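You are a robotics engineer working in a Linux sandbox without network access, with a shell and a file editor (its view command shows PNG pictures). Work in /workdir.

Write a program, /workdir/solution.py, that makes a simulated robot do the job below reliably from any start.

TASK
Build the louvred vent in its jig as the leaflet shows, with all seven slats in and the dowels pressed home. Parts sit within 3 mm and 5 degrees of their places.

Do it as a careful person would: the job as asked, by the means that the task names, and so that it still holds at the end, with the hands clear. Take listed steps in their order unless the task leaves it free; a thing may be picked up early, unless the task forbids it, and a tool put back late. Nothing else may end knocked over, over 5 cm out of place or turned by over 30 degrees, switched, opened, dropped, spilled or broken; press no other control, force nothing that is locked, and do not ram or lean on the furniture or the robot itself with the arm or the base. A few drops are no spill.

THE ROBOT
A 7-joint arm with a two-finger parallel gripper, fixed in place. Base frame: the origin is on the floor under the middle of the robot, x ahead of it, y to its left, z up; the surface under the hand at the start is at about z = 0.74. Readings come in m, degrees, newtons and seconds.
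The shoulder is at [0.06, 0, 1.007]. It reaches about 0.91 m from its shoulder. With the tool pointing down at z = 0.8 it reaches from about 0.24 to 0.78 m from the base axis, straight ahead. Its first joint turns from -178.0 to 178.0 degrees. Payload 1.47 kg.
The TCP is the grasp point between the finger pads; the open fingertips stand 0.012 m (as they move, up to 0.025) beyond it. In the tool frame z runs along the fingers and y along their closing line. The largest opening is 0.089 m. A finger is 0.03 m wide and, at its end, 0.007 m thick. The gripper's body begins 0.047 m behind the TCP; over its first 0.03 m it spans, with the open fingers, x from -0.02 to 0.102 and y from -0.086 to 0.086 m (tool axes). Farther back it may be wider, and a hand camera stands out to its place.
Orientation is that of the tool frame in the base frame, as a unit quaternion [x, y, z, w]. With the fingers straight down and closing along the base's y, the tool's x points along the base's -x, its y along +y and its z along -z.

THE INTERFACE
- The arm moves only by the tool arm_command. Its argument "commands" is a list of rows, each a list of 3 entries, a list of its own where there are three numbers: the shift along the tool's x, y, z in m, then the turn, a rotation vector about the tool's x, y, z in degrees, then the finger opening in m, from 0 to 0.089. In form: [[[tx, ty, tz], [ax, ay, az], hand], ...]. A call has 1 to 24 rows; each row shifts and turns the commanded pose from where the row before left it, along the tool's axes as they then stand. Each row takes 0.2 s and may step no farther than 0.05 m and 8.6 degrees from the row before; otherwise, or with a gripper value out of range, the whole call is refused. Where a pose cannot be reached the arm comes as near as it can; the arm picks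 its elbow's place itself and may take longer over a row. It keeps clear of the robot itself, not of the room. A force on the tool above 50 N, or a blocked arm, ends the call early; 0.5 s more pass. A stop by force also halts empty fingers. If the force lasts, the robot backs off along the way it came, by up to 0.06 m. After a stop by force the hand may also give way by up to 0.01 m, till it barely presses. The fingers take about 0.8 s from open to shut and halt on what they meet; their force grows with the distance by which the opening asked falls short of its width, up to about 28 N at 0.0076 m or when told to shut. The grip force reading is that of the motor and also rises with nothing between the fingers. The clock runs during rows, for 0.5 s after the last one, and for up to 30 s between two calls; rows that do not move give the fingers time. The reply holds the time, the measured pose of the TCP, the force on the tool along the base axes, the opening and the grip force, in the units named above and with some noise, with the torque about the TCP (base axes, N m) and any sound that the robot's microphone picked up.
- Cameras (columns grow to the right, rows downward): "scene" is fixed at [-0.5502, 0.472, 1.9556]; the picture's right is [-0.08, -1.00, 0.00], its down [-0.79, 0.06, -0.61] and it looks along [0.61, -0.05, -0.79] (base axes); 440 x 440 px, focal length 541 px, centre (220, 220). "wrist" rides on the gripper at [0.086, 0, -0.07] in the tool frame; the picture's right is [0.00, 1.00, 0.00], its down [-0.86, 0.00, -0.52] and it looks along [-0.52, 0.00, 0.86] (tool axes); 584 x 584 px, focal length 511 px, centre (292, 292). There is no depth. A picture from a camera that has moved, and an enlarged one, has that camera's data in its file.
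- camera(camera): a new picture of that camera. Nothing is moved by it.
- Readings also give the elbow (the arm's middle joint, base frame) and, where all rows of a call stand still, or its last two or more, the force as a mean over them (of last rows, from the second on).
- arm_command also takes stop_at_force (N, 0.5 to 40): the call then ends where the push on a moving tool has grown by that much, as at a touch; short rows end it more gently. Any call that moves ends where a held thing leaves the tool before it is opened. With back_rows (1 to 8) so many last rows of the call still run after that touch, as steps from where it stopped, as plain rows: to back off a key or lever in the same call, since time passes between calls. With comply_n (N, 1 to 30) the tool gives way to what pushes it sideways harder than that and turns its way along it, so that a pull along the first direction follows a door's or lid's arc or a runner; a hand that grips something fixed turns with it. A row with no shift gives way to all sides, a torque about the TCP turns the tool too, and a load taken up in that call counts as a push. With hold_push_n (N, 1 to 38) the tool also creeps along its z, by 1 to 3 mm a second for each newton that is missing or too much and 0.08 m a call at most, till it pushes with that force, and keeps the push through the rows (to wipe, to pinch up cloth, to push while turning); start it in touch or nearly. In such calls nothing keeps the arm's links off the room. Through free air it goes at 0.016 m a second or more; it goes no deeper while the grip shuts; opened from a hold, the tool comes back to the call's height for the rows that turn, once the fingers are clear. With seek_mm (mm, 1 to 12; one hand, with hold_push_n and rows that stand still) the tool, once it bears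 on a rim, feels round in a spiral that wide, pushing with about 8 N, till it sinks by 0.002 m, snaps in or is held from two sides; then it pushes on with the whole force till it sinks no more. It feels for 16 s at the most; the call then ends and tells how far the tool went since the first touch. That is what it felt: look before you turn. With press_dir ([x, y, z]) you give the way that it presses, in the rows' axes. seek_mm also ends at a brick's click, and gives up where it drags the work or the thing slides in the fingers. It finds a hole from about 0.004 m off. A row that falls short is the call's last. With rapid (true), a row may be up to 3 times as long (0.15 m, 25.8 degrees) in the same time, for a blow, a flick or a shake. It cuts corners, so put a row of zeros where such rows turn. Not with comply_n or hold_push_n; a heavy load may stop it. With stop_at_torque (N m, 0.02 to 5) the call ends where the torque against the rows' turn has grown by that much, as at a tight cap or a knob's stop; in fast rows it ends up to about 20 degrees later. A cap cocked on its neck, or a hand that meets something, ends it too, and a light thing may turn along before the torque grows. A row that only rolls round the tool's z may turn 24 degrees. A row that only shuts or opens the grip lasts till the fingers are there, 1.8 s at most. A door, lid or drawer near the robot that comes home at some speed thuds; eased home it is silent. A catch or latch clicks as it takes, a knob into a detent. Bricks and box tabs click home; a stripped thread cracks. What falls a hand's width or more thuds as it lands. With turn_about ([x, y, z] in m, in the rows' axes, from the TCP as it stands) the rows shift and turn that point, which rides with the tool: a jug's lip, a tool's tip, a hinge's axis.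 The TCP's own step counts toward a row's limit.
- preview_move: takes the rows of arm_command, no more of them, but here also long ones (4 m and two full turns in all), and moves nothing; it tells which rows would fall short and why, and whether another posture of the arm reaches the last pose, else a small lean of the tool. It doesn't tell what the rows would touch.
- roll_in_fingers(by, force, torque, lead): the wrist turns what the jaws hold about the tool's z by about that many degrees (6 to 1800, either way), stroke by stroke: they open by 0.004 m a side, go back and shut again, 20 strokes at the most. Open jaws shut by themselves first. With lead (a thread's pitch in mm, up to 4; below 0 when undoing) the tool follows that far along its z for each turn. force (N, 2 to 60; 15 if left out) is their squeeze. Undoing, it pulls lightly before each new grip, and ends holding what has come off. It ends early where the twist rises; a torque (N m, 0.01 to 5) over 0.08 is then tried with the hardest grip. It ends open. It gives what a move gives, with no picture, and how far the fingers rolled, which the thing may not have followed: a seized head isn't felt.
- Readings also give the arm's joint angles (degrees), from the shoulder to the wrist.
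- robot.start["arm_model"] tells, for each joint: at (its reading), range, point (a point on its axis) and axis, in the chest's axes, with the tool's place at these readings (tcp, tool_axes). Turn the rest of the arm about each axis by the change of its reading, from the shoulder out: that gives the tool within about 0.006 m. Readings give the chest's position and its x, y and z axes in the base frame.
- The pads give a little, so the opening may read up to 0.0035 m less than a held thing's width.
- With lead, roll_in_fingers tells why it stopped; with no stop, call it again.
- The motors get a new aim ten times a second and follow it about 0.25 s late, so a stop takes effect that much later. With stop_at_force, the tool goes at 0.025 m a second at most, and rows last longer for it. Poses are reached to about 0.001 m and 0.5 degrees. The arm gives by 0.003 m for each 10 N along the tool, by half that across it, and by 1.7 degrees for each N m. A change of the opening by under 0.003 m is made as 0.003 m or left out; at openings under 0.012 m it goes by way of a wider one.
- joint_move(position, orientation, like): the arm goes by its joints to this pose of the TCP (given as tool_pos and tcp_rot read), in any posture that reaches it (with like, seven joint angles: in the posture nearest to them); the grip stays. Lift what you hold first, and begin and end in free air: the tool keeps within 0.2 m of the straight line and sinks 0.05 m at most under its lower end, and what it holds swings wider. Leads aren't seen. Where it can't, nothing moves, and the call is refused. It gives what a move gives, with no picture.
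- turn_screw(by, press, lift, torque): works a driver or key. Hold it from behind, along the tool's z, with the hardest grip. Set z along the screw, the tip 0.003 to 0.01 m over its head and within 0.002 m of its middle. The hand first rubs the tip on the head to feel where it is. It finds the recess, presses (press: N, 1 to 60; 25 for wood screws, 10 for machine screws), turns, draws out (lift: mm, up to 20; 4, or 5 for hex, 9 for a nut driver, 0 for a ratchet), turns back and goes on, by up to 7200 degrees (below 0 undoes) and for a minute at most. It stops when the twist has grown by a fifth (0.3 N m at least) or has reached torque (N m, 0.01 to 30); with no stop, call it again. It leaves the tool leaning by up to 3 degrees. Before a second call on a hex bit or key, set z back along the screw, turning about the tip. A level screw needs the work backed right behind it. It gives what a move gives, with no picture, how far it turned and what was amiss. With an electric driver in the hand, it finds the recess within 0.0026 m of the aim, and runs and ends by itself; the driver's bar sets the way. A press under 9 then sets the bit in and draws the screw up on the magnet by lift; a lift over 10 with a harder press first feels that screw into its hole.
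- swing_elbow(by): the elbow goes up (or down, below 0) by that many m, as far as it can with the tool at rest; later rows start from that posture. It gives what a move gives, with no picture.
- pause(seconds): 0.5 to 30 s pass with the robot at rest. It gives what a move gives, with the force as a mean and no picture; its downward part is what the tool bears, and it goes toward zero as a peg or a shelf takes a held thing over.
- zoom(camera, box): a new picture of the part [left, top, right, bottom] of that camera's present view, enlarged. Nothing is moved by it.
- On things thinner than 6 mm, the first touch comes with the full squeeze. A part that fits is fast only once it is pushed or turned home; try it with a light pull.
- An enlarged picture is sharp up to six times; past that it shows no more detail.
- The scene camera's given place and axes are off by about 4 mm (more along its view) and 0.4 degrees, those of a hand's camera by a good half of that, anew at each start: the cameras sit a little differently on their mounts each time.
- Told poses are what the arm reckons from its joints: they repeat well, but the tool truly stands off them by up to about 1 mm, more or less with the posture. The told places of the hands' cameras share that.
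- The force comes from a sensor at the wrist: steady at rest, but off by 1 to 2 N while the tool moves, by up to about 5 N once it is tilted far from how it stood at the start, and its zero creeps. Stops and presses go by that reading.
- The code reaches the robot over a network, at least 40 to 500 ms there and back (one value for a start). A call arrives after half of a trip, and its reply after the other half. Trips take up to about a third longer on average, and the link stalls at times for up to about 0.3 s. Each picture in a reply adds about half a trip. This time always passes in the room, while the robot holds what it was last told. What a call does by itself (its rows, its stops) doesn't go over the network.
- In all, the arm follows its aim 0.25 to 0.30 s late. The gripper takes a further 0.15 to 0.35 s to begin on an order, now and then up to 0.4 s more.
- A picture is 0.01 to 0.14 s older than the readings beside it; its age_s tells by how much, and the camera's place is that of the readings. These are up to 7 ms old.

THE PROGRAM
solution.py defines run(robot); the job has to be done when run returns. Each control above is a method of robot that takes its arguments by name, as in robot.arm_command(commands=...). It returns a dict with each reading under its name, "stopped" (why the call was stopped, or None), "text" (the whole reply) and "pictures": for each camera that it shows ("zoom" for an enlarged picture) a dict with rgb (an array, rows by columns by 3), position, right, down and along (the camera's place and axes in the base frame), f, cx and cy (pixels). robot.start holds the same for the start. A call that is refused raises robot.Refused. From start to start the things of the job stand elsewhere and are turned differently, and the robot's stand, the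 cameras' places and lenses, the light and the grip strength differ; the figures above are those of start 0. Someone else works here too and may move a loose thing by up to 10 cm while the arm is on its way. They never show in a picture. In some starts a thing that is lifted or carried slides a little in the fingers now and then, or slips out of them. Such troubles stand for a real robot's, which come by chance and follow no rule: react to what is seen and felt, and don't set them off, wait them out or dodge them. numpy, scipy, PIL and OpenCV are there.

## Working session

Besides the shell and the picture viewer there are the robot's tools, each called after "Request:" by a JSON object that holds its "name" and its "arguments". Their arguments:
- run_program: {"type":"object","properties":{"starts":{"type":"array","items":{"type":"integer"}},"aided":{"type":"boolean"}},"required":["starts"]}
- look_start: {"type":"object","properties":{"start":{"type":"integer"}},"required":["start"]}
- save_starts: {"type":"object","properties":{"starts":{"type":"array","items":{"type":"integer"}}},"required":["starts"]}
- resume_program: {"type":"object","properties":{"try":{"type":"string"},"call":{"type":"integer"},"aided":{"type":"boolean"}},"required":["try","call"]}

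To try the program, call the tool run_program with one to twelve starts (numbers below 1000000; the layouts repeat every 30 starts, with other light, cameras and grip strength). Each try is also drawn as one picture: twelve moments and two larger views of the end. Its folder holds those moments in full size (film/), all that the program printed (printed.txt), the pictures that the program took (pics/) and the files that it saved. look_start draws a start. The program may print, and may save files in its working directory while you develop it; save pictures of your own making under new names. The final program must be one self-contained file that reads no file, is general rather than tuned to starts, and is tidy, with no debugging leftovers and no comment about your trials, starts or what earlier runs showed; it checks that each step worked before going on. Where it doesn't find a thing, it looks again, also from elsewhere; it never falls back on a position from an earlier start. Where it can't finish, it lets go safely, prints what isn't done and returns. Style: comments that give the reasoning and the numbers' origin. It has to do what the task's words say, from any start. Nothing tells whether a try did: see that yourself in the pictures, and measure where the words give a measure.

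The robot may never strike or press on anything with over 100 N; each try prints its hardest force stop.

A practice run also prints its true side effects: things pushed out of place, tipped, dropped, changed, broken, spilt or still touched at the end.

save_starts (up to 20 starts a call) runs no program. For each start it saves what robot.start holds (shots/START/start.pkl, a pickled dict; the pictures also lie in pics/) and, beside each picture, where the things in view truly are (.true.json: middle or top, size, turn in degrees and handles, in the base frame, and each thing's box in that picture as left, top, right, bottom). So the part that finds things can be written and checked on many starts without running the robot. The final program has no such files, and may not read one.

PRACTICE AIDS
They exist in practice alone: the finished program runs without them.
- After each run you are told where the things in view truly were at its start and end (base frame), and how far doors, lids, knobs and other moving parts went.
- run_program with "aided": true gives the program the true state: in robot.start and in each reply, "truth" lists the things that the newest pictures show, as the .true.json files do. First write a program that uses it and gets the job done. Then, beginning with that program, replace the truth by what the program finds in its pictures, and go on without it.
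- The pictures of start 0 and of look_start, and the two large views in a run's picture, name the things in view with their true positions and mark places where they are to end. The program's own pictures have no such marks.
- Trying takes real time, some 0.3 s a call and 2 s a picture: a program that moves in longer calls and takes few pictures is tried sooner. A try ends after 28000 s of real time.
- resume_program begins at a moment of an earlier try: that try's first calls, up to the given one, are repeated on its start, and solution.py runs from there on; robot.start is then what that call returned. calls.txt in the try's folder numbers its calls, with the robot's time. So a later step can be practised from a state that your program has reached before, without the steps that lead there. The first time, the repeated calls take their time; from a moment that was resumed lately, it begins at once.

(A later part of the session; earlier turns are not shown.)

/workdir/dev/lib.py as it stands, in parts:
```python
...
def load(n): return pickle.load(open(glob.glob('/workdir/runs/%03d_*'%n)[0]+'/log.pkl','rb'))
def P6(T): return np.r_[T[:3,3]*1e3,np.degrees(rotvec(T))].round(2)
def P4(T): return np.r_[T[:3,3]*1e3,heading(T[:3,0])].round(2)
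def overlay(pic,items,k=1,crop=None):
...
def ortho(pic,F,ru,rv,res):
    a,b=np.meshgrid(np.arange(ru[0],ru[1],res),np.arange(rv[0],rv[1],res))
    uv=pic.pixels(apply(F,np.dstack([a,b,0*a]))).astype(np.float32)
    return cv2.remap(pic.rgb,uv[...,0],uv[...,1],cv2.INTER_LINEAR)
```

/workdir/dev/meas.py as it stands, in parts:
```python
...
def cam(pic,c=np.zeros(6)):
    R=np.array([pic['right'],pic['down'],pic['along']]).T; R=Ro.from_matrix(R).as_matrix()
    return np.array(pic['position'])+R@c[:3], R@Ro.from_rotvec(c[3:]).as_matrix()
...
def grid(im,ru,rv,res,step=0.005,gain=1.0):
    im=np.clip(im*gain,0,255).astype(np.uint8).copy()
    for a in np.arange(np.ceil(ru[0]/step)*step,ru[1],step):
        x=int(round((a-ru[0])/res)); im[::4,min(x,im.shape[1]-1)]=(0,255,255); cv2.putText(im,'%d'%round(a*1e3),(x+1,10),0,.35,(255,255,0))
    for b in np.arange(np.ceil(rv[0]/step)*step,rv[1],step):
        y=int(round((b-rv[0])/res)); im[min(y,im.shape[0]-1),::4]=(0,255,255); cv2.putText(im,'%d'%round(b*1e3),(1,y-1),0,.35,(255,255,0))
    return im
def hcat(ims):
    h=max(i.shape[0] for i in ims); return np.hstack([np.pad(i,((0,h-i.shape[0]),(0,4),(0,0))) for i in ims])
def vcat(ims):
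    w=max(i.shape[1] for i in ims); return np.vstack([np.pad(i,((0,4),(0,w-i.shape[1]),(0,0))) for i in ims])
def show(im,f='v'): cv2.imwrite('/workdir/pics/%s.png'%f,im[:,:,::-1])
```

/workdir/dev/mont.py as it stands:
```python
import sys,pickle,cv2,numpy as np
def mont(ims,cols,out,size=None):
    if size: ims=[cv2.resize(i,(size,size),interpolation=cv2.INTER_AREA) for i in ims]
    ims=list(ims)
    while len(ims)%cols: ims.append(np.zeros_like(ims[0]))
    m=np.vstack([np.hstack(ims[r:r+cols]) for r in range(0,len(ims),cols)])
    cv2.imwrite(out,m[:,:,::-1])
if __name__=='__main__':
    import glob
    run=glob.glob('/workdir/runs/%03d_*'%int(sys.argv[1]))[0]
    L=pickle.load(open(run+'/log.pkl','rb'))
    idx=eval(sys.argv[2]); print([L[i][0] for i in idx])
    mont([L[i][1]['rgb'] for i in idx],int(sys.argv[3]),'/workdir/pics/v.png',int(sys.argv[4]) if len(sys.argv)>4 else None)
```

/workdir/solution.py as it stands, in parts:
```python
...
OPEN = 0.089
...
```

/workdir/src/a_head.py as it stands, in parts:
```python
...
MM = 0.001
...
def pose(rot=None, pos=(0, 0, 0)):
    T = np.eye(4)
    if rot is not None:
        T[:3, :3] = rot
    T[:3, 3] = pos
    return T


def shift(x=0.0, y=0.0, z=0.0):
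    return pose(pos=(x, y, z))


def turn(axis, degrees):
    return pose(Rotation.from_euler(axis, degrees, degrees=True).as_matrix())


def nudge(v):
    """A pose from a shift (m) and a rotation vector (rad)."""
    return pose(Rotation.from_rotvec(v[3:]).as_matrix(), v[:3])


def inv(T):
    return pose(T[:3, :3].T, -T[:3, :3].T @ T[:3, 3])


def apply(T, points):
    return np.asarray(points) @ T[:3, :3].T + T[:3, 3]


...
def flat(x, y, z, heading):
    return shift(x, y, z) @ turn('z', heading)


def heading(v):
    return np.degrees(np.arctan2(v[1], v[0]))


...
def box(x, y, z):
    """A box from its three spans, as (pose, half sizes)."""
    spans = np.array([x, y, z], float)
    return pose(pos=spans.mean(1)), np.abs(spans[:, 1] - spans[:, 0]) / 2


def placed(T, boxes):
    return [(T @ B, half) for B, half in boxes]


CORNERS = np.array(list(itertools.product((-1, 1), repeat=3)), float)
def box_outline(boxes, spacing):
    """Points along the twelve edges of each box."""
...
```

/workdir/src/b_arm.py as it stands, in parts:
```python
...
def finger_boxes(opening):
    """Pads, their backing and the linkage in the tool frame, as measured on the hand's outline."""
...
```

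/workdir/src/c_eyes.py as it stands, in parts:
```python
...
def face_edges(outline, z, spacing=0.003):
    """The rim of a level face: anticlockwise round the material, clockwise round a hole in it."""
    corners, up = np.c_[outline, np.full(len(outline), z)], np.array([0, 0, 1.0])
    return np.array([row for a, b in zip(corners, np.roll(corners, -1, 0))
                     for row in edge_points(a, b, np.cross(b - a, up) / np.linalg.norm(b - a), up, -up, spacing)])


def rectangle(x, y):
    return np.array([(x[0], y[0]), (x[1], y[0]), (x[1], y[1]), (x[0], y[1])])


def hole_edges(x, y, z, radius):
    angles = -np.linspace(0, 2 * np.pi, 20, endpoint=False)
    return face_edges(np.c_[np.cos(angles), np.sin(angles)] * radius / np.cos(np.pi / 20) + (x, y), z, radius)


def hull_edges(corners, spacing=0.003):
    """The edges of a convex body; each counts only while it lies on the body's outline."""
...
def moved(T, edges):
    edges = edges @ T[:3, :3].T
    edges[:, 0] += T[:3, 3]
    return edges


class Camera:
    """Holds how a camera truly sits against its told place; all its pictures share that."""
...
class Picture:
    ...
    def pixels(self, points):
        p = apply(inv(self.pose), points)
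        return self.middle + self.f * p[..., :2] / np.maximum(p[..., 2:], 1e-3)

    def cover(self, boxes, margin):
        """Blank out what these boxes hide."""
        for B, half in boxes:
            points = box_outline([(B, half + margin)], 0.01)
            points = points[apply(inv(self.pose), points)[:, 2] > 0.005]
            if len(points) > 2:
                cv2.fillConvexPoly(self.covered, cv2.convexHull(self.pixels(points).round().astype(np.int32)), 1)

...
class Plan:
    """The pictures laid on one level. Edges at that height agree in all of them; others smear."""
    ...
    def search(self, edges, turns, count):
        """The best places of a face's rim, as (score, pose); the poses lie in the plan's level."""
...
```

View /workdir/pics/v.png

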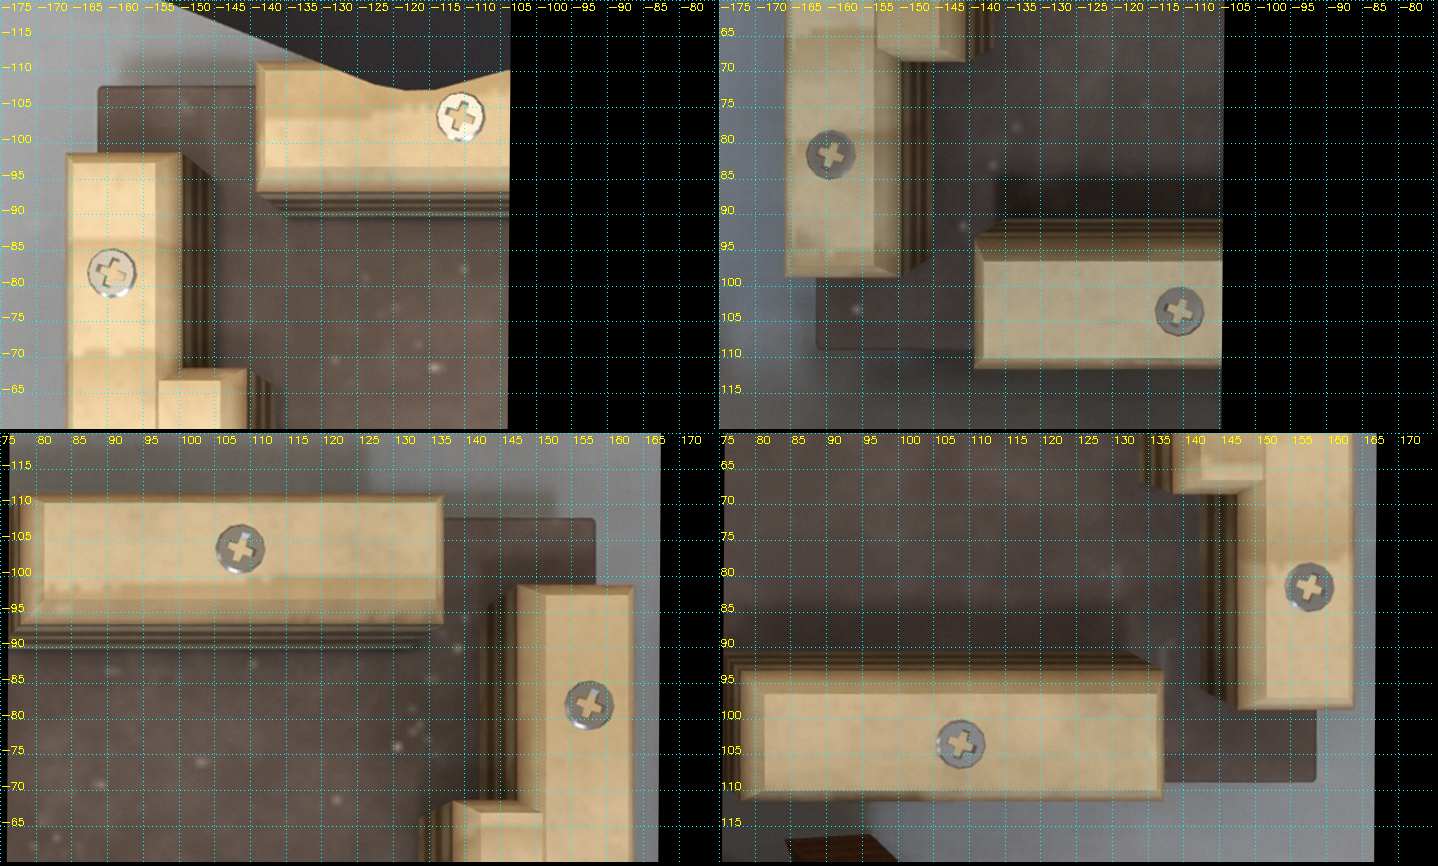

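```bash
cd /workdir; cat > /tmp/b.py <<'E'
exec(open('/workdir/dev/lib.py').read())
from scipy.optimize import least_squares
def model(g): return np.array([(sx*x,sy*y,.0133) for sx in(-1,1) for sy in(-1,1) for x,y in(g[:2],g[2:4])])
for run in(8,5):
    L=load(run); cam=Camera(); cam.error,J=pickle.load(open('/workdir/dev/cal%d.pkl'%run,'rb'))
    pics=[Picture(l[1],cam) for l in L if l[0] in('jig','jigz')]
    for p in pics: p.cover(placed(p.tool,finger_boxes(OPEN)),.004)
    g=np.array([.1583,.0815,.1095,.1035]); J=J@shift(-.0008)
    for it in range(2):
        obs=[]
        for p in pics:
            for k,c in enumerate(model(g)):
                T,q,n=fit(hole_edges(0,0,0,.0034),J@shift(*c),[p],[.002,.002,0,0,0,0])
                if n>=15:
                    T,q,n=fit(hole_edges(0,0,0,.0034),T,[p],[.0008,.0008,0,0,0,0]); obs.append((p,k,p.pixels(T[:3,3]),p.f/np.linalg.norm(T[:3,3]-p.pose[:3,3])/1000))
        def f(x):
            cam.error=nudge(x[:6]); Q=apply(J@flat(*x[6:9],np.degrees(x[9])),model(x[10:]))
            return np.concatenate([(p.pixels(Q[k])-uv)/s for p,k,uv,s in obs])
        r=least_squares(f,np.r_[np.zeros(10),g],loss='soft_l1',f_scale=.2,x_scale=1e-3); f(r.x)
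        J=J@flat(*r.x[6:9],np.degrees(r.x[9])); g=r.x[10:]
        print(len(obs),P6(cam.error),P4(J),g*1e3,r.fun.std())
    res=r.fun.reshape(-1,2); keys=[tuple(np.round(o[0].told[:3,3],2)) for o in obs]
    for k in dict.fromkeys(keys): m=[i for i,kk in enumerate(keys) if kk==k]; print(np.array(k),res[m].mean(0),res[m].std(0),len(m))
    pickle.dump((cam.error,J),open('/workdir/dev/cal%d.pkl'%run,'wb'))
E
python /tmp/b.py; python - <<'E'
import pickle
L=pickle.load(open('/workdir/runs/005_start2/log.pkl','rb')); print([(i,l[0]) for i,l in enumerate(L)][30:])
E
```

```text
47 [-1.18  2.66 -2.71 -0.18 -0.05  0.08] [449.88   9.91 752.29  -0.33] [158.5214  81.7235 109.6821 103.6844] 0.09747022005888595
47 [-1.17  2.65 -2.8  -0.18 -0.05  0.08] [449.87   9.91 752.3   -0.34] [158.5565  81.751  109.7106 103.7134] 0.0962588045741912
[0.44 0.02 1.08] [-0.1238 -0.0015] [0.066  0.0714] 12
[0.44 0.16 1.05] [-0.0255  0.0375] [0.0758 0.0568] 5
[ 0.44 -0.12  1.05] [-0.0045 -0.1082] [0.0484 0.0907] 8
[0.61 0.02 1.03] [0.0805 0.0463] [0.0625 0.0678] 8
[0.41 0.06 1.05] [0.0695 0.0477] [0.0494 0.0533] 9
[ 0.41 -0.02  1.05] [ 0.0503 -0.0553] [0.0803 0.0803] 5
52 [-0.48 -2.16  1.38 -0.12  0.12  0.21] [450.29  59.42 752.23  -0.26] [159.3406  82.1557 110.2138 104.1672] 0.1879796288929158
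53 [-0.54 -2.08  1.49 -0.11  0.14  0.15] [450.35  59.4  752.27  -0.21] [159.1714  82.1018 110.1205 104.1012] 0.18896923604779164
[0.32 0.04 1.08] [-0.0094  0.2498] [0.1501 0.1671] 11
[ 0.44 -0.1   1.07] [ 0.0661 -0.0938] [0.1844 0.0522] 9
[0.44 0.18 1.07] [ 0.0498 -0.1191] [0.1501 0.164 ] 10
[0.49 0.04 1.06] [-0.1795  0.0615] [0.1379 0.0694] 6
[ 0.51 -0.04  1.07] [0.1612 0.0373] [0.0766 0.0733] 8
[0.53 0.11 1.07] [-0.1715 -0.1078] [0.1701 0.1226] 9
[(30, 'jtop'), (31, 'jtopz'), (32, 'jtop'), (33, 'jtopz'), (34, 'jtop'), (35, 'jtopz'), (36, 'jside'), (37, 'jsidez'), (38, 'jsidez'), (39, 'jside'), (40, 'jsidez'), (41, 'jsidez'), (42, 'jside'), (43, 'jsidez'), (44, 'jsidez'), (45, 'rtop'), (46, 'rtopz'), (47, 'rtop'), (48, 'rtopz'), (49, 'rend'), (50, 'rendz'), (51, 'send'), (52, 'sendz'), (53, 'stop'), (54, 'stopz'), (55, 'dowel'), (56, 'dowelz'), (57, 'ctop'), (58, 'ctopz'), (59, 'ctop'), (60, 'ctopz')]
```

```bash
cd /workdir; cat > /tmp/b.py <<'E'
exec(open('/workdir/dev/lib.py').read())
def screws(a,b,c,d,r=.0034): return np.vstack([hole_edges(sx*x,sy*y,.0133,r) for sx in(-1,1) for sy in(-1,1) for x,y in((a,b),(c,d))])
S=screws(.159,.082,.110,.104)
for run in(8,5):
    L=load(run); cam=Camera(); cam.error,J=pickle.load(open('/workdir/dev/cal%d.pkl'%run,'rb'))
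    for tags in(('jig',),('jig','jigz')):
        pics=[Picture(l[1],cam) for l in L if l[0] in tags]
        for p in pics: p.cover(placed(p.tool,finger_boxes(OPEN)),.004)
        for it in range(3): J,q,n=fit(S,J,pics,[.002,.002,.002,0,0,.5],camera_spread=[.002,.002,.002,.3,.3,.3])
        print(P4(J),q,n,P6(cam.error))
    pickle.dump((cam.error,J),open('/workdir/dev/cal%d.pkl'%run,'wb'))
P=[Picture(l[1],cam) for l in L]
top=face_edges(rectangle((-.15,.15),(-.012,.012)),.023)
T,q,n=fit(top,flat(.411,.221,.763,172),P[30:36],[.002,.002,.001,0,0,1]); print(P4(T),q,n)
T,q,n=fit(top,T,P[30:36],[.001,.001,.001,0,0,.3]); print(P4(T),q,n)
ims=[]
for i in(31,33,35):
    p=P[i]; d=p.pose[:3,:3]@np.r_[(292-p.middle)/p.f,1]; c=apply(inv(T),p.pose[:3,3]+d*(.786-p.pose[2,3])/d[2]); print(c,apply(inv(T),p.pose[:3,3]))
    ru=(c[0]-.055,c[0]+.055); rv=(-.017,.017); ims.append(grid(ortho(p,T@shift(z=.023),ru,rv,1e-4),ru,rv,1e-4))
show(vcat(ims)); pickle.dump(T,open('/tmp/jamb.pkl','wb'))
E
python /tmp/b.py
```

```text
[449.91   9.94 752.24  -0.34] 0.8805237315875614 538 [-1.04  2.61 -3.63 -0.19 -0.08  0.07]
[449.91   9.88 752.38  -0.33] 0.9047217537942664 1073 [-1.17  2.6  -3.7  -0.19 -0.06  0.06]
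[450.41  59.38 752.23  -0.2 ] 0.9952 622 [-0.55 -2.08  1.83 -0.11  0.14  0.15]
[450.4   59.41 752.18  -0.23] 0.9953746530989824 1076 [-0.65 -2.13  1.95 -0.11  0.15  0.18]
[410.97 220.67 762.77 172.14] 0.82421875 422
[410.97 220.68 762.68 172.14] 0.82421875 422
[-0.1183  0.0003  0.0233] [-0.118  -0.0005  0.2212]
[ 0.0019 -0.      0.0233] [0.0017 0.0007 0.2215]
[ 0.1217 -0.0005  0.0233] [ 0.122  -0.0002  0.2209]
```

View /workdir/pics/v.png

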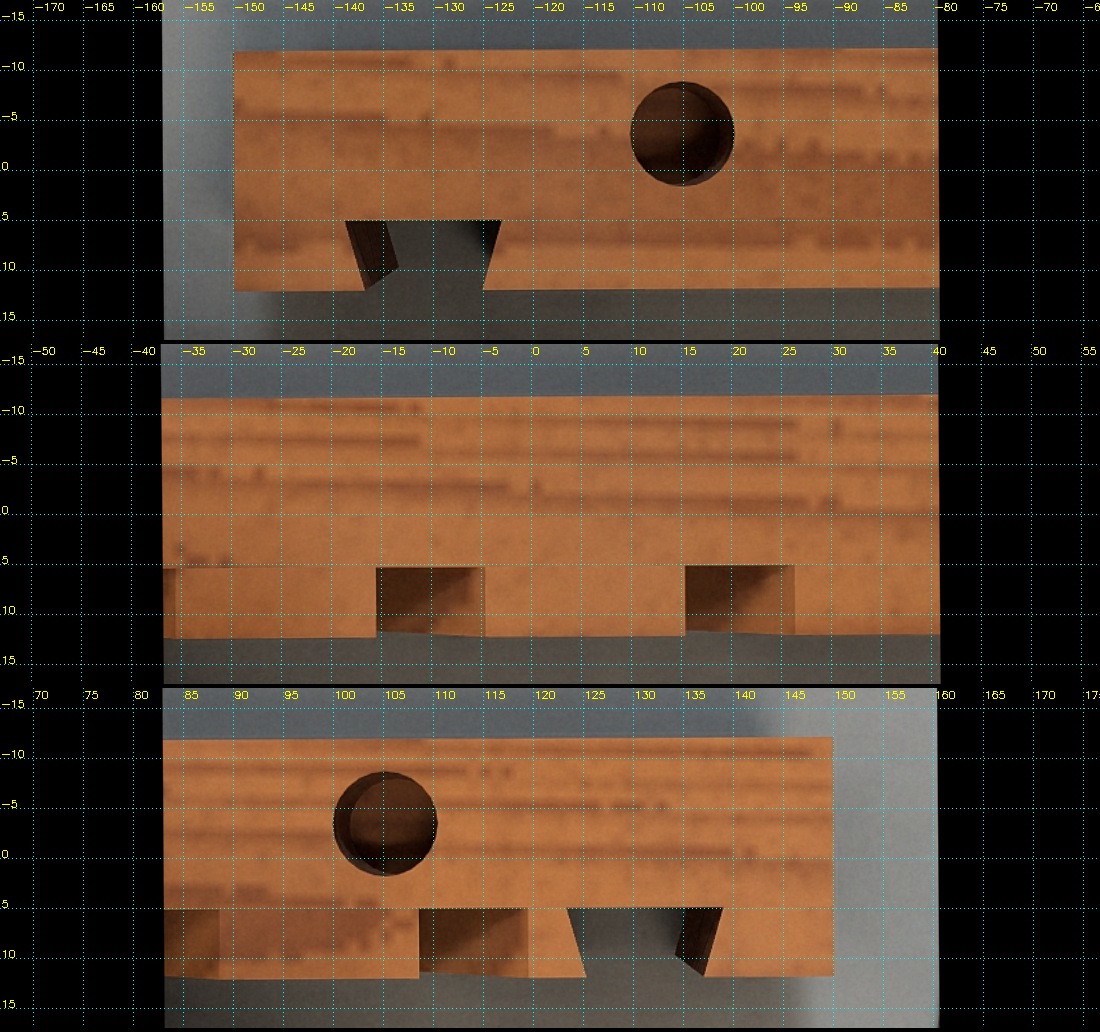

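```bash
cd /workdir; cat > /tmp/b.py <<'E'
exec(open('/workdir/dev/lib.py').read())
L=load(5); cam=Camera(); cam.error,J=pickle.load(open('/workdir/dev/cal5.pkl','rb'))
P=[Picture(l[1],cam) for l in L]
def cen(p,T,z):
    e=apply(inv(T),p.pose[:3,3]); d=inv(T)[:3,:3]@p.pose[:3,:3]@np.r_[(292-p.middle)/p.f,1]; return e+d*(z-e[2])/d[2]
top=face_edges(rectangle((-.07,.07),(-.009,.009)),.023)
T,q,n=fit(top,flat(.339,-.163,.763,97),P[45:49],[.001,.002,.001,0,0,1]); print(P4(T),q,n)
ims=[]
for i in(46,48):
    p=P[i]; c=cen(p,T,.023); print(c,apply(inv(T),p.pose[:3,3]))
    ru=sorted((np.sign(c[0])*.058,np.sign(c[0])*.082)); rv=(-.013,.013); ims.append(grid(ortho(p,T@shift(z=.023),ru,rv,6e-5),ru,rv,6e-5))
ims.append(cv2.resize(P[50].rgb,(433,433)))
T=pickle.load(open('/tmp/jamb.pkl','rb')); im2=[]
for i in(37,):
    p=P[i]; F=T@shift(y=.012)@turn('x',90); c=cen(p,F,0); print(c)
    ru=(c[0]-.045,c[0]+.045); rv=(-.026,.026); im2.append(grid(ortho(p,F,ru,rv,1.2e-4),ru,rv,1.2e-4))
im2.append(cv2.resize(P[56].rgb,(433,433)))
L=load(8); cam=Camera(); cam.error,J=pickle.load(open('/workdir/dev/cal8.pkl','rb'))
P=[Picture(l[1],cam) for l in L]; print([(i,l[0]) for i,l in enumerate(L)][34:])
top=face_edges(rectangle((-.15,.15),(-.017,.017)),.007)
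T,q,n=fit(top,flat(.564,.335,.747,179),P[43:47],[.002,.002,.001,0,0,1]); print(P4(T),q,n)
im3=[]
for i in(44,):
    p=P[i]; c=cen(p,T,.007); print(c,apply(inv(T),p.pose[:3,3]))
    ru=sorted((np.sign(c[0])*.095,np.sign(c[0])*.155)); rv=(-.02,.02); im3.append(grid(ortho(p,T@shift(z=.007),ru,rv,1e-4),ru,rv,1e-4))
im3+=[cv2.resize(P[i].rgb,(400,400)) for i in(37,39)]
show(vcat([hcat(ims),hcat(im2),hcat(im3)]))
E
python /tmp/b.py
```

```text
[ 339.24 -163.    763.     97.1 ] 0.9141414141414141 181
[-0.0701  0.0022  0.023 ] [-0.0708  0.0019  0.2212]
[0.0698 0.0021 0.023 ] [0.0697 0.0015 0.2209]
[-0.118   0.0075  0.    ]
[(34, 'jigz'), (35, 'jigz'), (36, 'stop'), (37, 'stopz'), (38, 'send'), (39, 'sendz'), (40, 'sface'), (41, 'sfacez'), (42, 'sfacez'), (43, 'ctop'), (44, 'ctopz'), (45, 'ctop'), (46, 'ctopz')]
[563.97 334.81 746.8  179.2 ] 0.7874659400544959 289
[ 0.1233 -0.0009  0.007 ] [ 0.1235 -0.0002  0.2507]
```

View /workdir/pics/v.png

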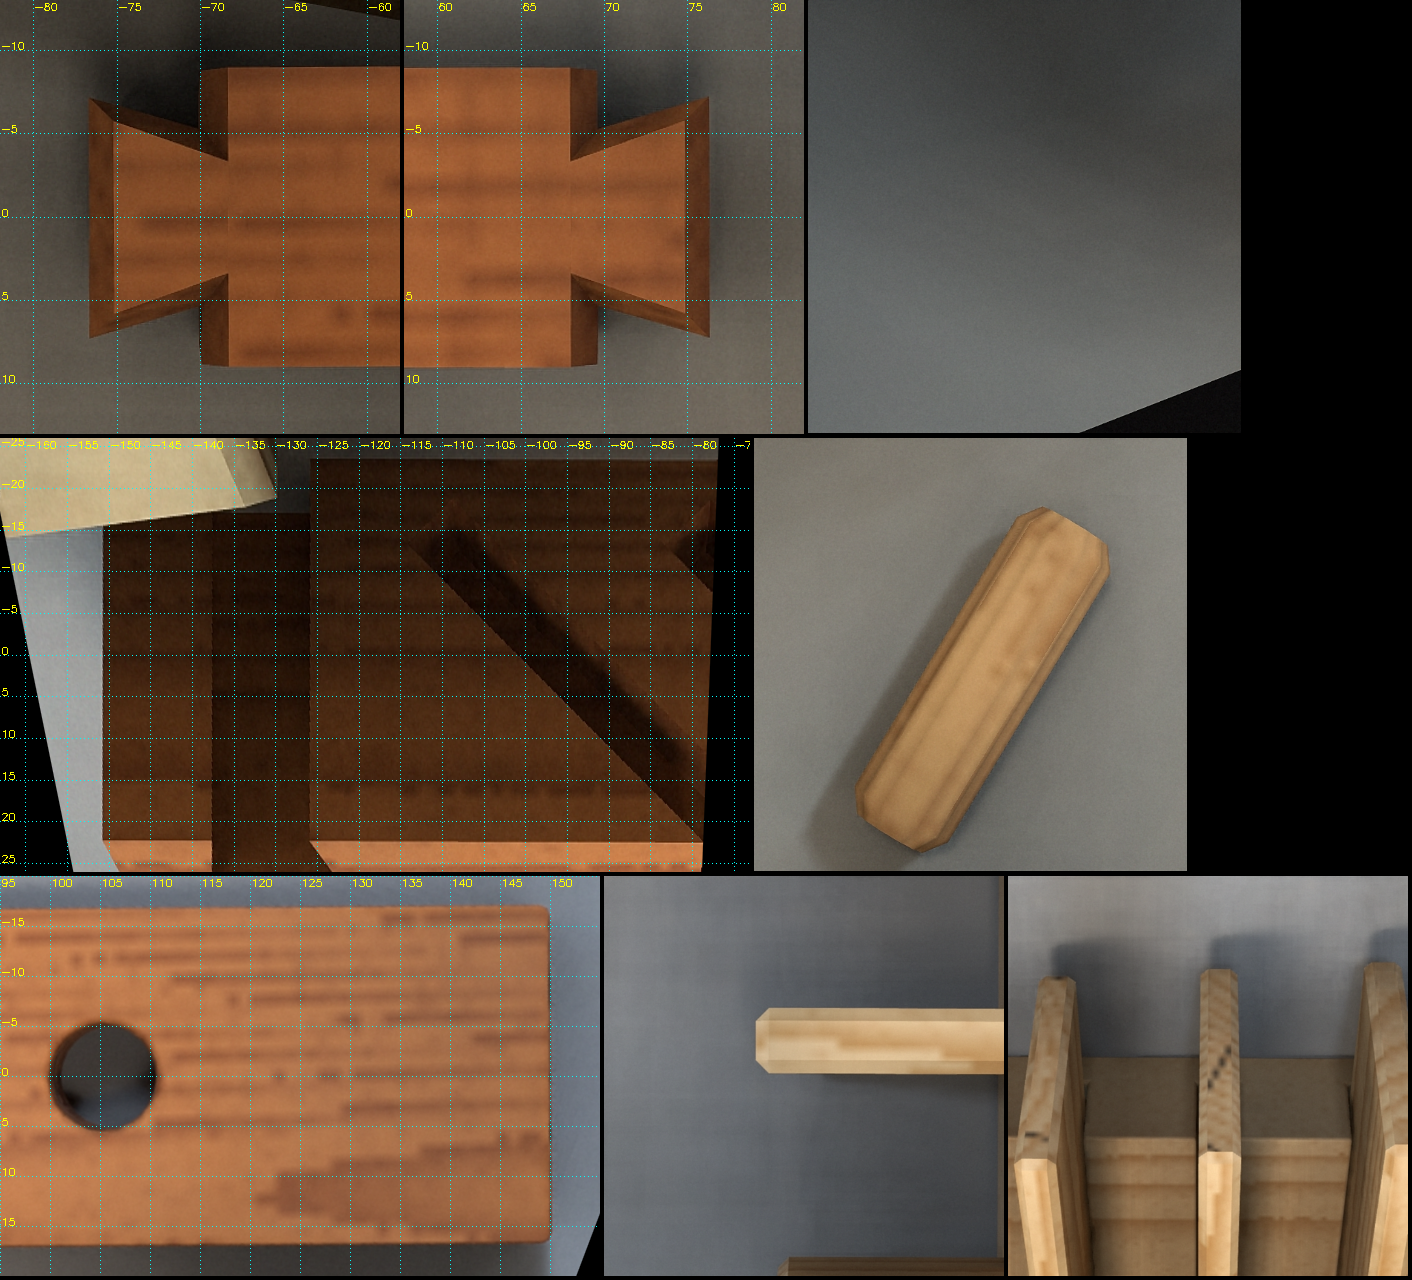

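```bash
cd /workdir; python dev/mont.py 8 'range(8)' 4 400; python - <<'E'
import pickle,json,glob,numpy as np
L=pickle.load(open('/workdir/runs/008_start12/log.pkl','rb'))
d=pickle.load(open('/workdir/shots/12/start.pkl','rb')); print(d['arm_model']['range'], d.keys())
seen={}
for l in L:
    for t in (l[2] or []):
        if t['name'] not in('slat','jamb','end rail','cover strip'): seen[(t['name'],tuple(t['centre']))]=t
for k,t in seen.items(): print({a:b for a,b in t.items() if a!='box'})
E
```

```text
['survey', 'survey', 'survey', 'survey', 'survey', 'survey', 'survey', 'survey']
[[-175.0, 175.0], [-116.0, 118.0], [-175.0, 175.0], [-3.0, 181.0], [-175.0, 175.0], [-95.0, 178.0], [-175.0, 175.0]] dict_keys(['stopped', 'text', 'time_s', 'tool_pos', 'tcp_rot', 'ft_force', 'torque', 'width', 'grip_force', 'joint angles', 'elbow', 'chest position', 'chest axes', 'pictures', 'arm_model'])
```

View /workdir/pics/v.png

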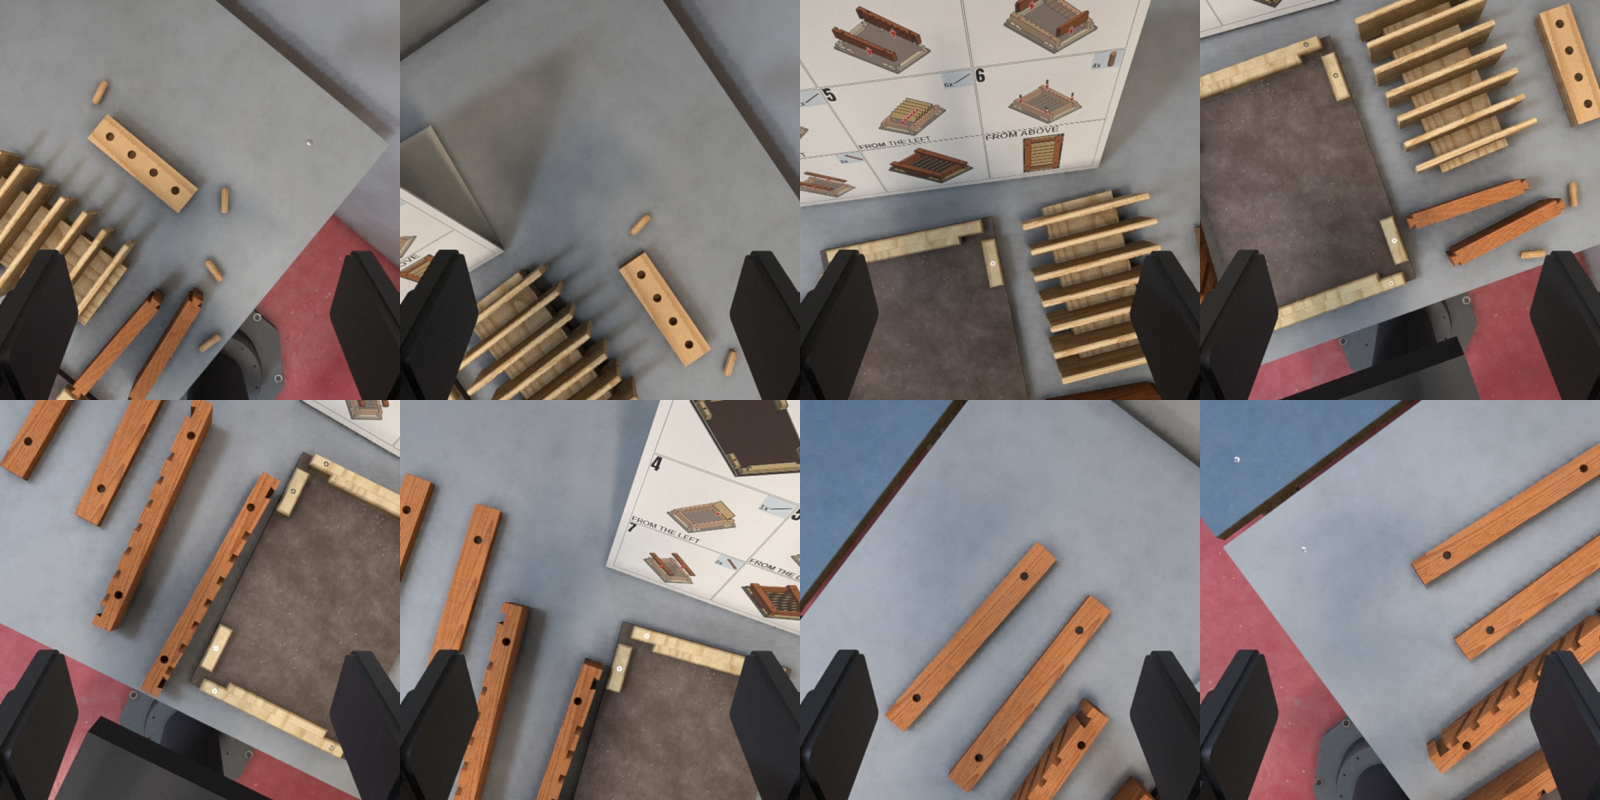

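```bash
cd /workdir; cat > /tmp/b.py <<'E'
exec(open('/workdir/dev/lib.py').read())
L=load(8); cam=Camera(); cam.error,J=pickle.load(open('/workdir/dev/cal8.pkl','rb'))
P=[Picture(l[1],cam) for l in L[:8]]
for p in P: p.cover(placed(p.tool,finger_boxes(OPEN)),.003)
def back(p,uv,z):
    d=p.pose[:3,:3]@np.r_[(np.array(uv)-p.middle)/p.f,1]; return p.pose[:3,3]+d*(z-p.pose[2,3])/d[2]
a=back(P[2],(303*1.46,167*1.46),.742); b=back(P[5],(207*1.46,167*1.46),.742); print(apply(inv(J),[a,b]),np.linalg.norm(a-b))
F=flat(*(a+b)/2,heading(b-a)-90)
for lean in(50,55,60,65):
    T,q,n=fit(face_edges(rectangle((0,.3),(-.21,.21)),0),F@turn('y',-lean),P,[.004,.004,.004,1,4,1],BRIGHT); print(P6(inv(J)@T),q,n)
d=pickle.load(open('/workdir/shots/12/start.pkl','rb')); S=Picture(d['pictures']['scene'],Camera())
e=face_edges(rectangle((0,.3),(-.21,.21)),0,.01)
print([t for t in json.load(open(glob.glob('/workdir/shots/12/pics/*scene*.true.json')[0]))['things'] if 'leaf' in t['name']])
o=ortho(S,T,(-.05,.4),(-.25,.25),.001)
show(hcat([overlay(P[2],[(e,T)]),overlay(P[1],[(e,T)]),grid(o,(-.05,.4),(-.25,.25),.001,.05)]))
E
python /tmp/b.py; grep -h -i "leaflet\|block" runs/005_start2/printed.txt | head -3; python - <<'E'
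import pickle
L=pickle.load(open('/workdir/runs/005_start2/log.pkl','rb'))
seen={}
for l in L:
    for t in (l[2] or []):
        if t['name'] not in('slat','jamb','end rail','cover strip'): seen[(t['name'],tuple(t['centre']))]=t
for k,t in seen.items(): print({a:b for a,b in t.items() if a!='box'})
E
```

```text
[[ 0.2026 -0.2698 -0.0104]
 [ 0.2299  0.1546 -0.0104]] 0.4253643850339813
[216.9  -53.04  -7.68  -1.79 -60.2   -3.27] 0.9281767955801105 504
[216.91 -53.03  -7.74  -1.79 -60.24  -3.26] 0.9318600368324125 506
[216.94 -53.02  -7.78  -1.79 -60.29  -3.26] 0.9337016574585635 507
[216.96 -53.01  -7.82  -1.79 -60.33  -3.25] 0.9318600368324125 506
[]
```

View /workdir/pics/v.png

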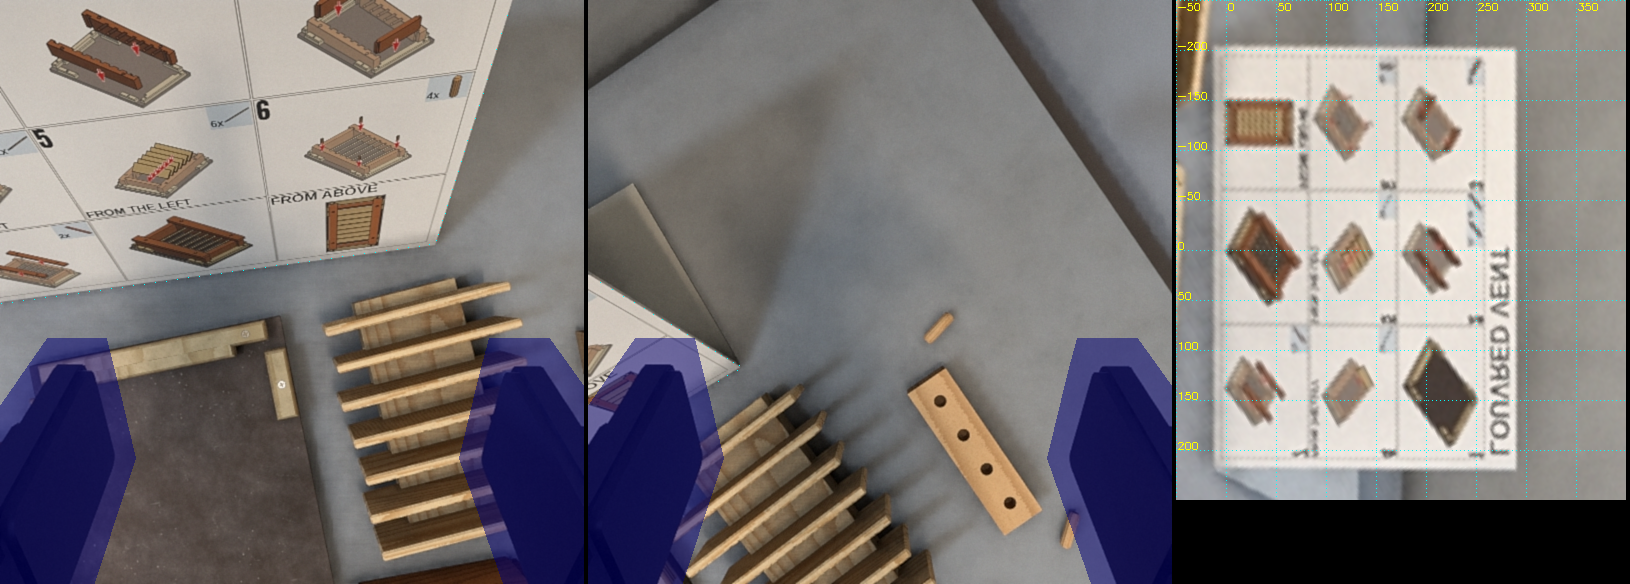

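```bash
cd /workdir; cat > src/d_parts.py <<'E'


# ---------------------------------------------------------------------------- the kit
# All sizes were measured in close pictures of the parts. A part's frame lies in its middle, with
# x along its length, y across its thickness and z up as it is built in.

PLATE = 0.012                                  # the jig's plate above the bench
JAMB_Y = 0.082                                 # a jamb's middle; the jig leaves it 1 mm each way
SOCKET_X = 0.131                               # the dovetail sockets
MOUTHS = -0.114 + 0.031 * np.arange(7)         # where the grooves break through a jamb's top
HOLE_X, HOLE_Y, HOLE_DEPTH = 0.105, 0.0036, 0.018
SLOTS = 0.031 * np.arange(-3, 4)               # the slat block's slots
HALF_TURNS = [np.eye(4), turn('z', 180), turn('x', 180), turn('y', 180)]


def chamfered(half, by):
    return np.vstack([CORNERS * (np.array(half) - by * (1 - np.eye(3)[axis])) for axis in range(3)])


def mirrored(edges, axis):
    return edges * (1 - 2 * np.eye(3)[axis])


def all_corners(edges):
    edges = np.vstack([edges, mirrored(edges, 0)])
    return np.vstack([edges, mirrored(edges, 1)])


def jamb_top(side):
    """The top of the left jamb (side 1, its grooves face -y) or of its mirror image."""
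    notches = [(x, 0.00545, 0.00545) for x in MOUTHS] + [(x, 0.0059, 0.0078) for x in (-SOCKET_X, SOCKET_X)]
    outline = [(0.15, -0.012), (0.15, 0.012), (-0.15, 0.012), (-0.15, -0.012)]
    for x, mouth, back in sorted(notches):
        outline += [(x - mouth, -0.012), (x - back, -0.005), (x + back, -0.005), (x + mouth, -0.012)]
    edges = np.vstack([face_edges(outline, 0.023)] + [hole_edges(x, HOLE_Y, 0.023, 0.0052) for x in (-HOLE_X, HOLE_X)])
    return edges if side > 0 else mirrored(edges, 1)


def rail_top():
    """The tails and their shoulders are tapered by 1.5 mm, so the top face is that much smaller."""
    end = np.array([(0.0681, -0.009), (0.0681, -0.0034), (0.0751, -0.0057), (0.0751, 0.0057), (0.0681, 0.0034),
                    (0.0681, 0.009)])
    return face_edges(np.vstack([end, -end]), 0.023, 0.002)


def sides(corners):
    """A body's outline without that of its top face."""
    edges = hull_edges(corners)
    return edges[edges[:, 3, 2] < 0.99]


def dowel_corners():
    angles = np.linspace(0, 2 * np.pi, 16, endpoint=False)
    return np.array([(end * x, radius * np.cos(a), radius * np.sin(a)) for a in angles for end in (-1, 1)
                     for x, radius in ((0.016, 0.0033), (0.0142, 0.005))])


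class Kind:
    def __init__(self, name, count, half, edges, red, rests=(np.eye(4),), twins=HALF_TURNS):
        self.name, self.count, self.half, self.edges, self.red = name, count, np.array(half), edges, red
        self.tint = RED if red else WOOD
        self.rests = rests    # the ways it can lie on the bench
        self.twins = twins    # the turns after which it is the same again
        self.points = box_outline([(np.eye(4), self.half)], 0.006)


JAMB_HALF, RAIL_HALF, SLAT_HALF = (0.15, 0.012, 0.023), (0.0766, 0.009, 0.023), (0.0765, 0.0035, 0.025)
STRIP_HALF = (0.15, 0.017, 0.007)
JAMBS = {side: Kind(name, 1, JAMB_HALF, np.vstack([jamb_top(side), sides(CORNERS * JAMB_HALF)]), True, twins=[np.eye(4)])
         for side, name in ((1, 'left jamb'), (-1, 'right jamb'))}
RAIL = Kind('end rail', 2, RAIL_HALF, np.vstack([rail_top(), sides(np.vstack([
    CORNERS * half for half in ((0.0681, 0.009, 0.023), (0.0696, 0.009, 0.019), (0.0751, 0.0057, 0.023),
                                (0.0766, 0.0072, 0.019))]))]), True)
STRIP = Kind('cover strip', 2, STRIP_HALF, np.vstack(
    [face_edges(rectangle((-0.15, 0.15), (-0.017, 0.017)), 0.007), sides(CORNERS * STRIP_HALF)]
    + [hole_edges(x, 0, 0.007, 0.0054) for x in (-HOLE_X, HOLE_X)]), True)
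SLAT = Kind('slat', 7, SLAT_HALF, hull_edges(chamfered(SLAT_HALF, 1.3 * MM), 0.002), False)
DOWEL = Kind('dowel', 4, (0.016, 0.005, 0.005), hull_edges(dowel_corners(), 0.001), False)
SLAT_BLOCK = Kind('slat block', 1, (0.045, 0.108, 0.012), hull_edges(CORNERS * (0.045, 0.108, 0.012)), False)
DOWEL_BLOCK = Kind('dowel block', 1, (0.075, 0.02, 0.01), hull_edges(CORNERS * (0.075, 0.02, 0.01)), False)

# The jig: side blocks, and end stops with a filler between the jambs. Its screw heads lie flush
# with the blocks and look the same from all sides, so they serve to measure the camera's mounting.
JIG_BOXES = ([box((-0.165, 0.165), (-0.110, 0.110), (-PLATE, 0))]
             + [box((a * 0.080, a * 0.140), (b * 0.095, b * 0.113), (0, 0.0135)) for a in (-1, 1) for b in (-1, 1)]
             + [box((a * 0.151, a * 0.167), (-0.099, 0.099), (0, 0.0135)) for a in (-1, 1)]
             + [box((a * 0.140, a * 0.151), (-0.069, 0.069), (0, 0.0135)) for a in (-1, 1)])
END_STOP = np.array([(0.140, -0.069), (0.151, -0.069), (0.151, -0.099), (0.167, -0.099), (0.167, 0.099),
                     (0.151, 0.099), (0.151, 0.069), (0.140, 0.069)])
JIG_RIMS = np.vstack([face_edges(END_STOP, 0), face_edges(-END_STOP, 0),
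                      all_corners(face_edges(rectangle((0.080, 0.140), (0.095, 0.113)), 0))])
JIG_RIM_Z = 0.012
JIG_SCREWS = all_corners(np.vstack([hole_edges(x, y, 0.0135, 0.0034) for x, y in ((0.159, 0.082), (0.110, 0.104))]))

# The leaflet is an A3 sheet on an easel; its frame lies in the middle of its foot, x to the back.
SHEET = turn('y', -60)
LEAFLET_EDGES = moved(SHEET, face_edges(rectangle((0, 0.3), (-0.21, 0.21)), 0))
LEAFLET_BOXES = (placed(SHEET, [box((0, 0.305), (-0.212, 0.212), (-0.01, 0.002))])
                 + [box((0.15, 0.2), (-0.212, 0.212), (-0.004, 0.265)), box((0, 0.2), (-0.212, 0.212), (-0.004, 0.004))])
E
cat > /tmp/b.py <<'E'
exec(open('/workdir/dev/lib.py').read())
JG=pickle.load(open('/workdir/dev/jigs.pkl','rb'))
for i in range(20):
    d=pickle.load(open(f'/workdir/shots/{i}/start.pkl','rb')); S=Picture(d['pictures']['scene'],Camera())
    c=Plan([S],shift(z=.764),(-.2,.9),(-.8,.8),.004,PALE).search(JIG_RIMS,range(-90,90,2),2); print(i,np.round(JG[i],3),[(round(s,2),P4(T)) for s,T in c])
L=load(8); cam=Camera(); cam.error,J=pickle.load(open('/workdir/dev/cal8.pkl','rb'))
P=[Picture(l[1],cam) for l in L[:8]]
for p in P: p.cover(placed(p.tool,finger_boxes(OPEN)),.002)
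B=J@shift(z=-PLATE)
for k in(JAMBS[1],RAIL,STRIP,SLAT_BLOCK,DOWEL_BLOCK,DOWEL,SLAT):
    t=time.time(); h=k.half; z=2*h[2]; zc=h[2]
    if k is DOWEL: z=.005
    if k is SLAT: z=.057; zc=.033
    rim=face_edges(rectangle((-h[0],h[0]),(-h[1],h[1])),0,.002)
    c=Plan(P,B@shift(z=z),(-.3,.45),(-.68,.68),.002,k.tint).search(rim,np.arange(0,180,min(10,.2/h[:2].max())),k.count+4)
    print(k.name,round(time.time()-t,1))
    for s,T in c:
        T2,q,n=fit(k.edges,T@shift(z=zc-z),P,[.002,.002,.0005,0,0,.1/h[:2].max()],k.tint); print('   ',round(s,2),P4(T2),round(q,2),n)
E
python /tmp/b.py
```

```text
0 [ 0.352  0.364 45.   ] [(np.float64(0.65), array([344., 368., 764.,  46.])), (np.float64(0.25), array([168., 600., 764., -46.]))]
1 [ 0.324  0.452 45.   ] [(np.float64(0.7), array([316., 452., 764.,  44.])), (np.float64(0.36), array([284., 484., 764.,  44.]))]
2 [0.452 0.068 1.   ] [(np.float64(0.62), array([448.,  72., 764.,   0.])), (np.float64(0.29), array([468., 368., 764., -90.]))]
3 [ 0.34   0.372 45.   ] [(np.float64(0.67), array([328., 376., 764.,  46.])), (np.float64(0.29), array([324., 448., 764., -44.]))]
4 [ 0.38   0.356 45.   ] [(np.float64(0.54), array([372., 356., 764.,  46.])), (np.float64(0.24), array([308., 408., 764.,  52.]))]
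5 [ 0.28   0.444 45.   ] [(np.float64(0.55), array([276., 440., 764.,  44.])), (np.float64(0.25), array([304., 408., 764.,  48.]))]
6 [ 0.324  0.408 45.   ] [(np.float64(0.72), array([316., 412., 764.,  46.])), (np.float64(0.32), array([280., 448., 764.,  42.]))]
7 [ 0.46  -0.016  0.   ] [(np.float64(0.56), array([456.,  -8., 764.,   0.])), (np.float64(0.28), array([452.,  32., 764.,   0.]))]
8 [ 0.376  0.392 45.   ] [(np.float64(0.69), array([372., 396., 764.,  44.])), (np.float64(0.3), array([400., 368., 764.,  48.]))]
9 [ 0.272  0.512 45.   ] [(np.float64(0.77), array([268., 512., 764.,  44.])), (np.float64(0.39), array([244., 536., 764.,  42.]))]
10 [0.444 0.052 0.   ] [(np.float64(0.74), array([444.,  56., 764.,   0.])), (np.float64(0.31), array([444.,  28., 764.,   0.]))]
11 [ 0.508  0.248 -1.   ] [(np.float64(0.7), array([504., 252., 764.,   0.])), (np.float64(0.31), array([504., 292., 764.,  -2.]))]
12 [0.44 0.02 0.  ] [(np.float64(0.69), array([436.,  24., 764.,   0.])), (np.float64(0.31), array([468., 308., 764.,  88.]))]
13 [ 0.352  0.436 45.   ] [(np.float64(0.7), array([348., 436., 764.,  46.])), (np.float64(0.33), array([316., 468., 764.,  42.]))]
14 [ 0.288  0.42  45.   ] [(np.float64(0.7), array([280., 420., 764.,  46.])), (np.float64(0.33), array([304., 396., 764.,  48.]))]
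15 [0.5   0.252 1.   ] [(np.float64(0.75), array([500., 256., 764.,   0.])), (np.float64(0.34), array([496., 296., 764.,  -2.]))]
16 [ 0.312  0.4   45.   ] [(np.float64(0.67), array([312., 392., 764.,  44.])), (np.float64(0.29), array([456., 240., 764.,  44.]))]
17 [0.448 0.168 0.   ] [(np.float64(0.8), array([448., 164., 764.,   0.])), (np.float64(0.34), array([444., 132., 764.,   0.]))]
18 [ 0.352  0.348 45.   ] [(np.float64(0.76), array([344., 348., 764.,  44.])), (np.float64(0.33), array([304., 388., 764.,  50.]))]
19 [ 0.316  0.456 44.   ] [(np.float64(0.62), array([308., 460., 764.,  44.])), (np.float64(0.29), array([264., 504., 764.,  42.]))]
left jamb 0.6
    0.89 [407.05 156.68 763.32 176.74] 0.52 328
    0.77 [432.89 155.11 763.35 176.78] 0.45 296
    0.76 [381.08 158.28 763.37 176.74] 0.47 278
    0.72 [452.38 255.55 763.08   1.31] 0.4 458
    0.66 [479.03 152.44 763.34 176.87] 0.36 264
end rail 0.3
    0.9 [ 354.4  -193.13  763.37   88.4 ] 0.53 296
    0.85 [ 304.41 -226.23  763.43   97.31] 0.56 273
    0.8 [449.34 623.84 763.43  -0.28] 0.26 94
    0.79 [465.38 623.75 763.43  -0.27] 0.24 88
    0.78 [485.4  623.66 763.43  -0.27] 0.23 83
    0.77 [531.4  623.4  763.43  -0.33] 0.16 60
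cover strip 0.6
    0.94 [576.93 439.7  747.32 175.9 ] 0.82 636
    0.91 [563.65 335.23 747.29 179.09] 0.71 759
    0.73 [527.77 442.99 747.27 175.61] 0.45 328
    0.73 [624.94 436.72 747.37 175.59] 0.47 343
    0.7 [515.28 335.99 747.3  179.14] 0.49 531
    0.69 [612.33 334.58 747.27 178.84] 0.47 479
slat block 0.5
    0.45 [327.63   5.4  752.38  -0.22] 0.42 128
    0.44 [571.71  14.93 752.32  -0.22] 0.28 160
    0.44 [327.67  16.59 752.38  -0.24] 0.34 103
    0.43 [571.52   4.27 752.36  -0.03] 0.32 186
    0.41 [615.11 408.32 752.38  86.24] 0.19 104
dowel block 0.4
    0.94 [ 474.94 -384.74  750.34   -0.29] 0.8 303
    0.68 [649.1  431.67 750.35 175.63] 0.23 71
    0.65 [ 449.61 -384.52  750.41   -0.36] 0.62 227
    0.64 [636.29 328.72 750.26  -0.79] 0.31 117
    0.61 [502.97 442.26 750.36 176.3 ] 0.28 92
dowel 0.2
    0.88 [ 363.19 -414.78  745.3   127.38] 1.0 129
    0.88 [ 580.44 -420.63  745.29  101.5 ] 1.0 155
    0.87 [ 315.71 -334.89  745.38  165.86] 0.96 150
    0.85 [ 260.04 -257.19  745.37   78.48] 0.83 101
    0.63 [273.47 634.79 745.37  -0.31] 0.04 3
    0.62 [ 687.25 -204.49  745.37  159.72] 0.42 33
    0.61 [291.47 634.7  745.37  -0.3 ] 0.01 1
    0.61 [ 678.98 -203.38  745.38  159.54] 0.12 9
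slat 0.4
    0.71 [ 417.05 -223.22  773.23   92.58] 0.46 202
    0.7 [ 602.51 -215.69  773.31   92.86] 0.42 191
    0.68 [ 479.54 -222.2   773.3    93.43] 0.4 202
    0.67 [ 448.4  -220.42  773.3    93.27] 0.42 201
    0.63 [ 541.32 -215.61  773.28   93.39] 0.29 197
    0.62 [ 510.5  -219.05  773.3    93.47] 0.35 217
    0.62 [ 571.68 -219.19  773.32   92.79] 0.39 236
    0.6 [447.44 619.91 773.49  -0.33] 0.29 82
    0.59 [421.39 620.07 773.49  -0.34] 0.3 79
    0.59 [435.38 619.99 773.49  -0.34] 0.29 80
    0.59 [335.32 620.57 773.49  -0.33] 0.38 78
```

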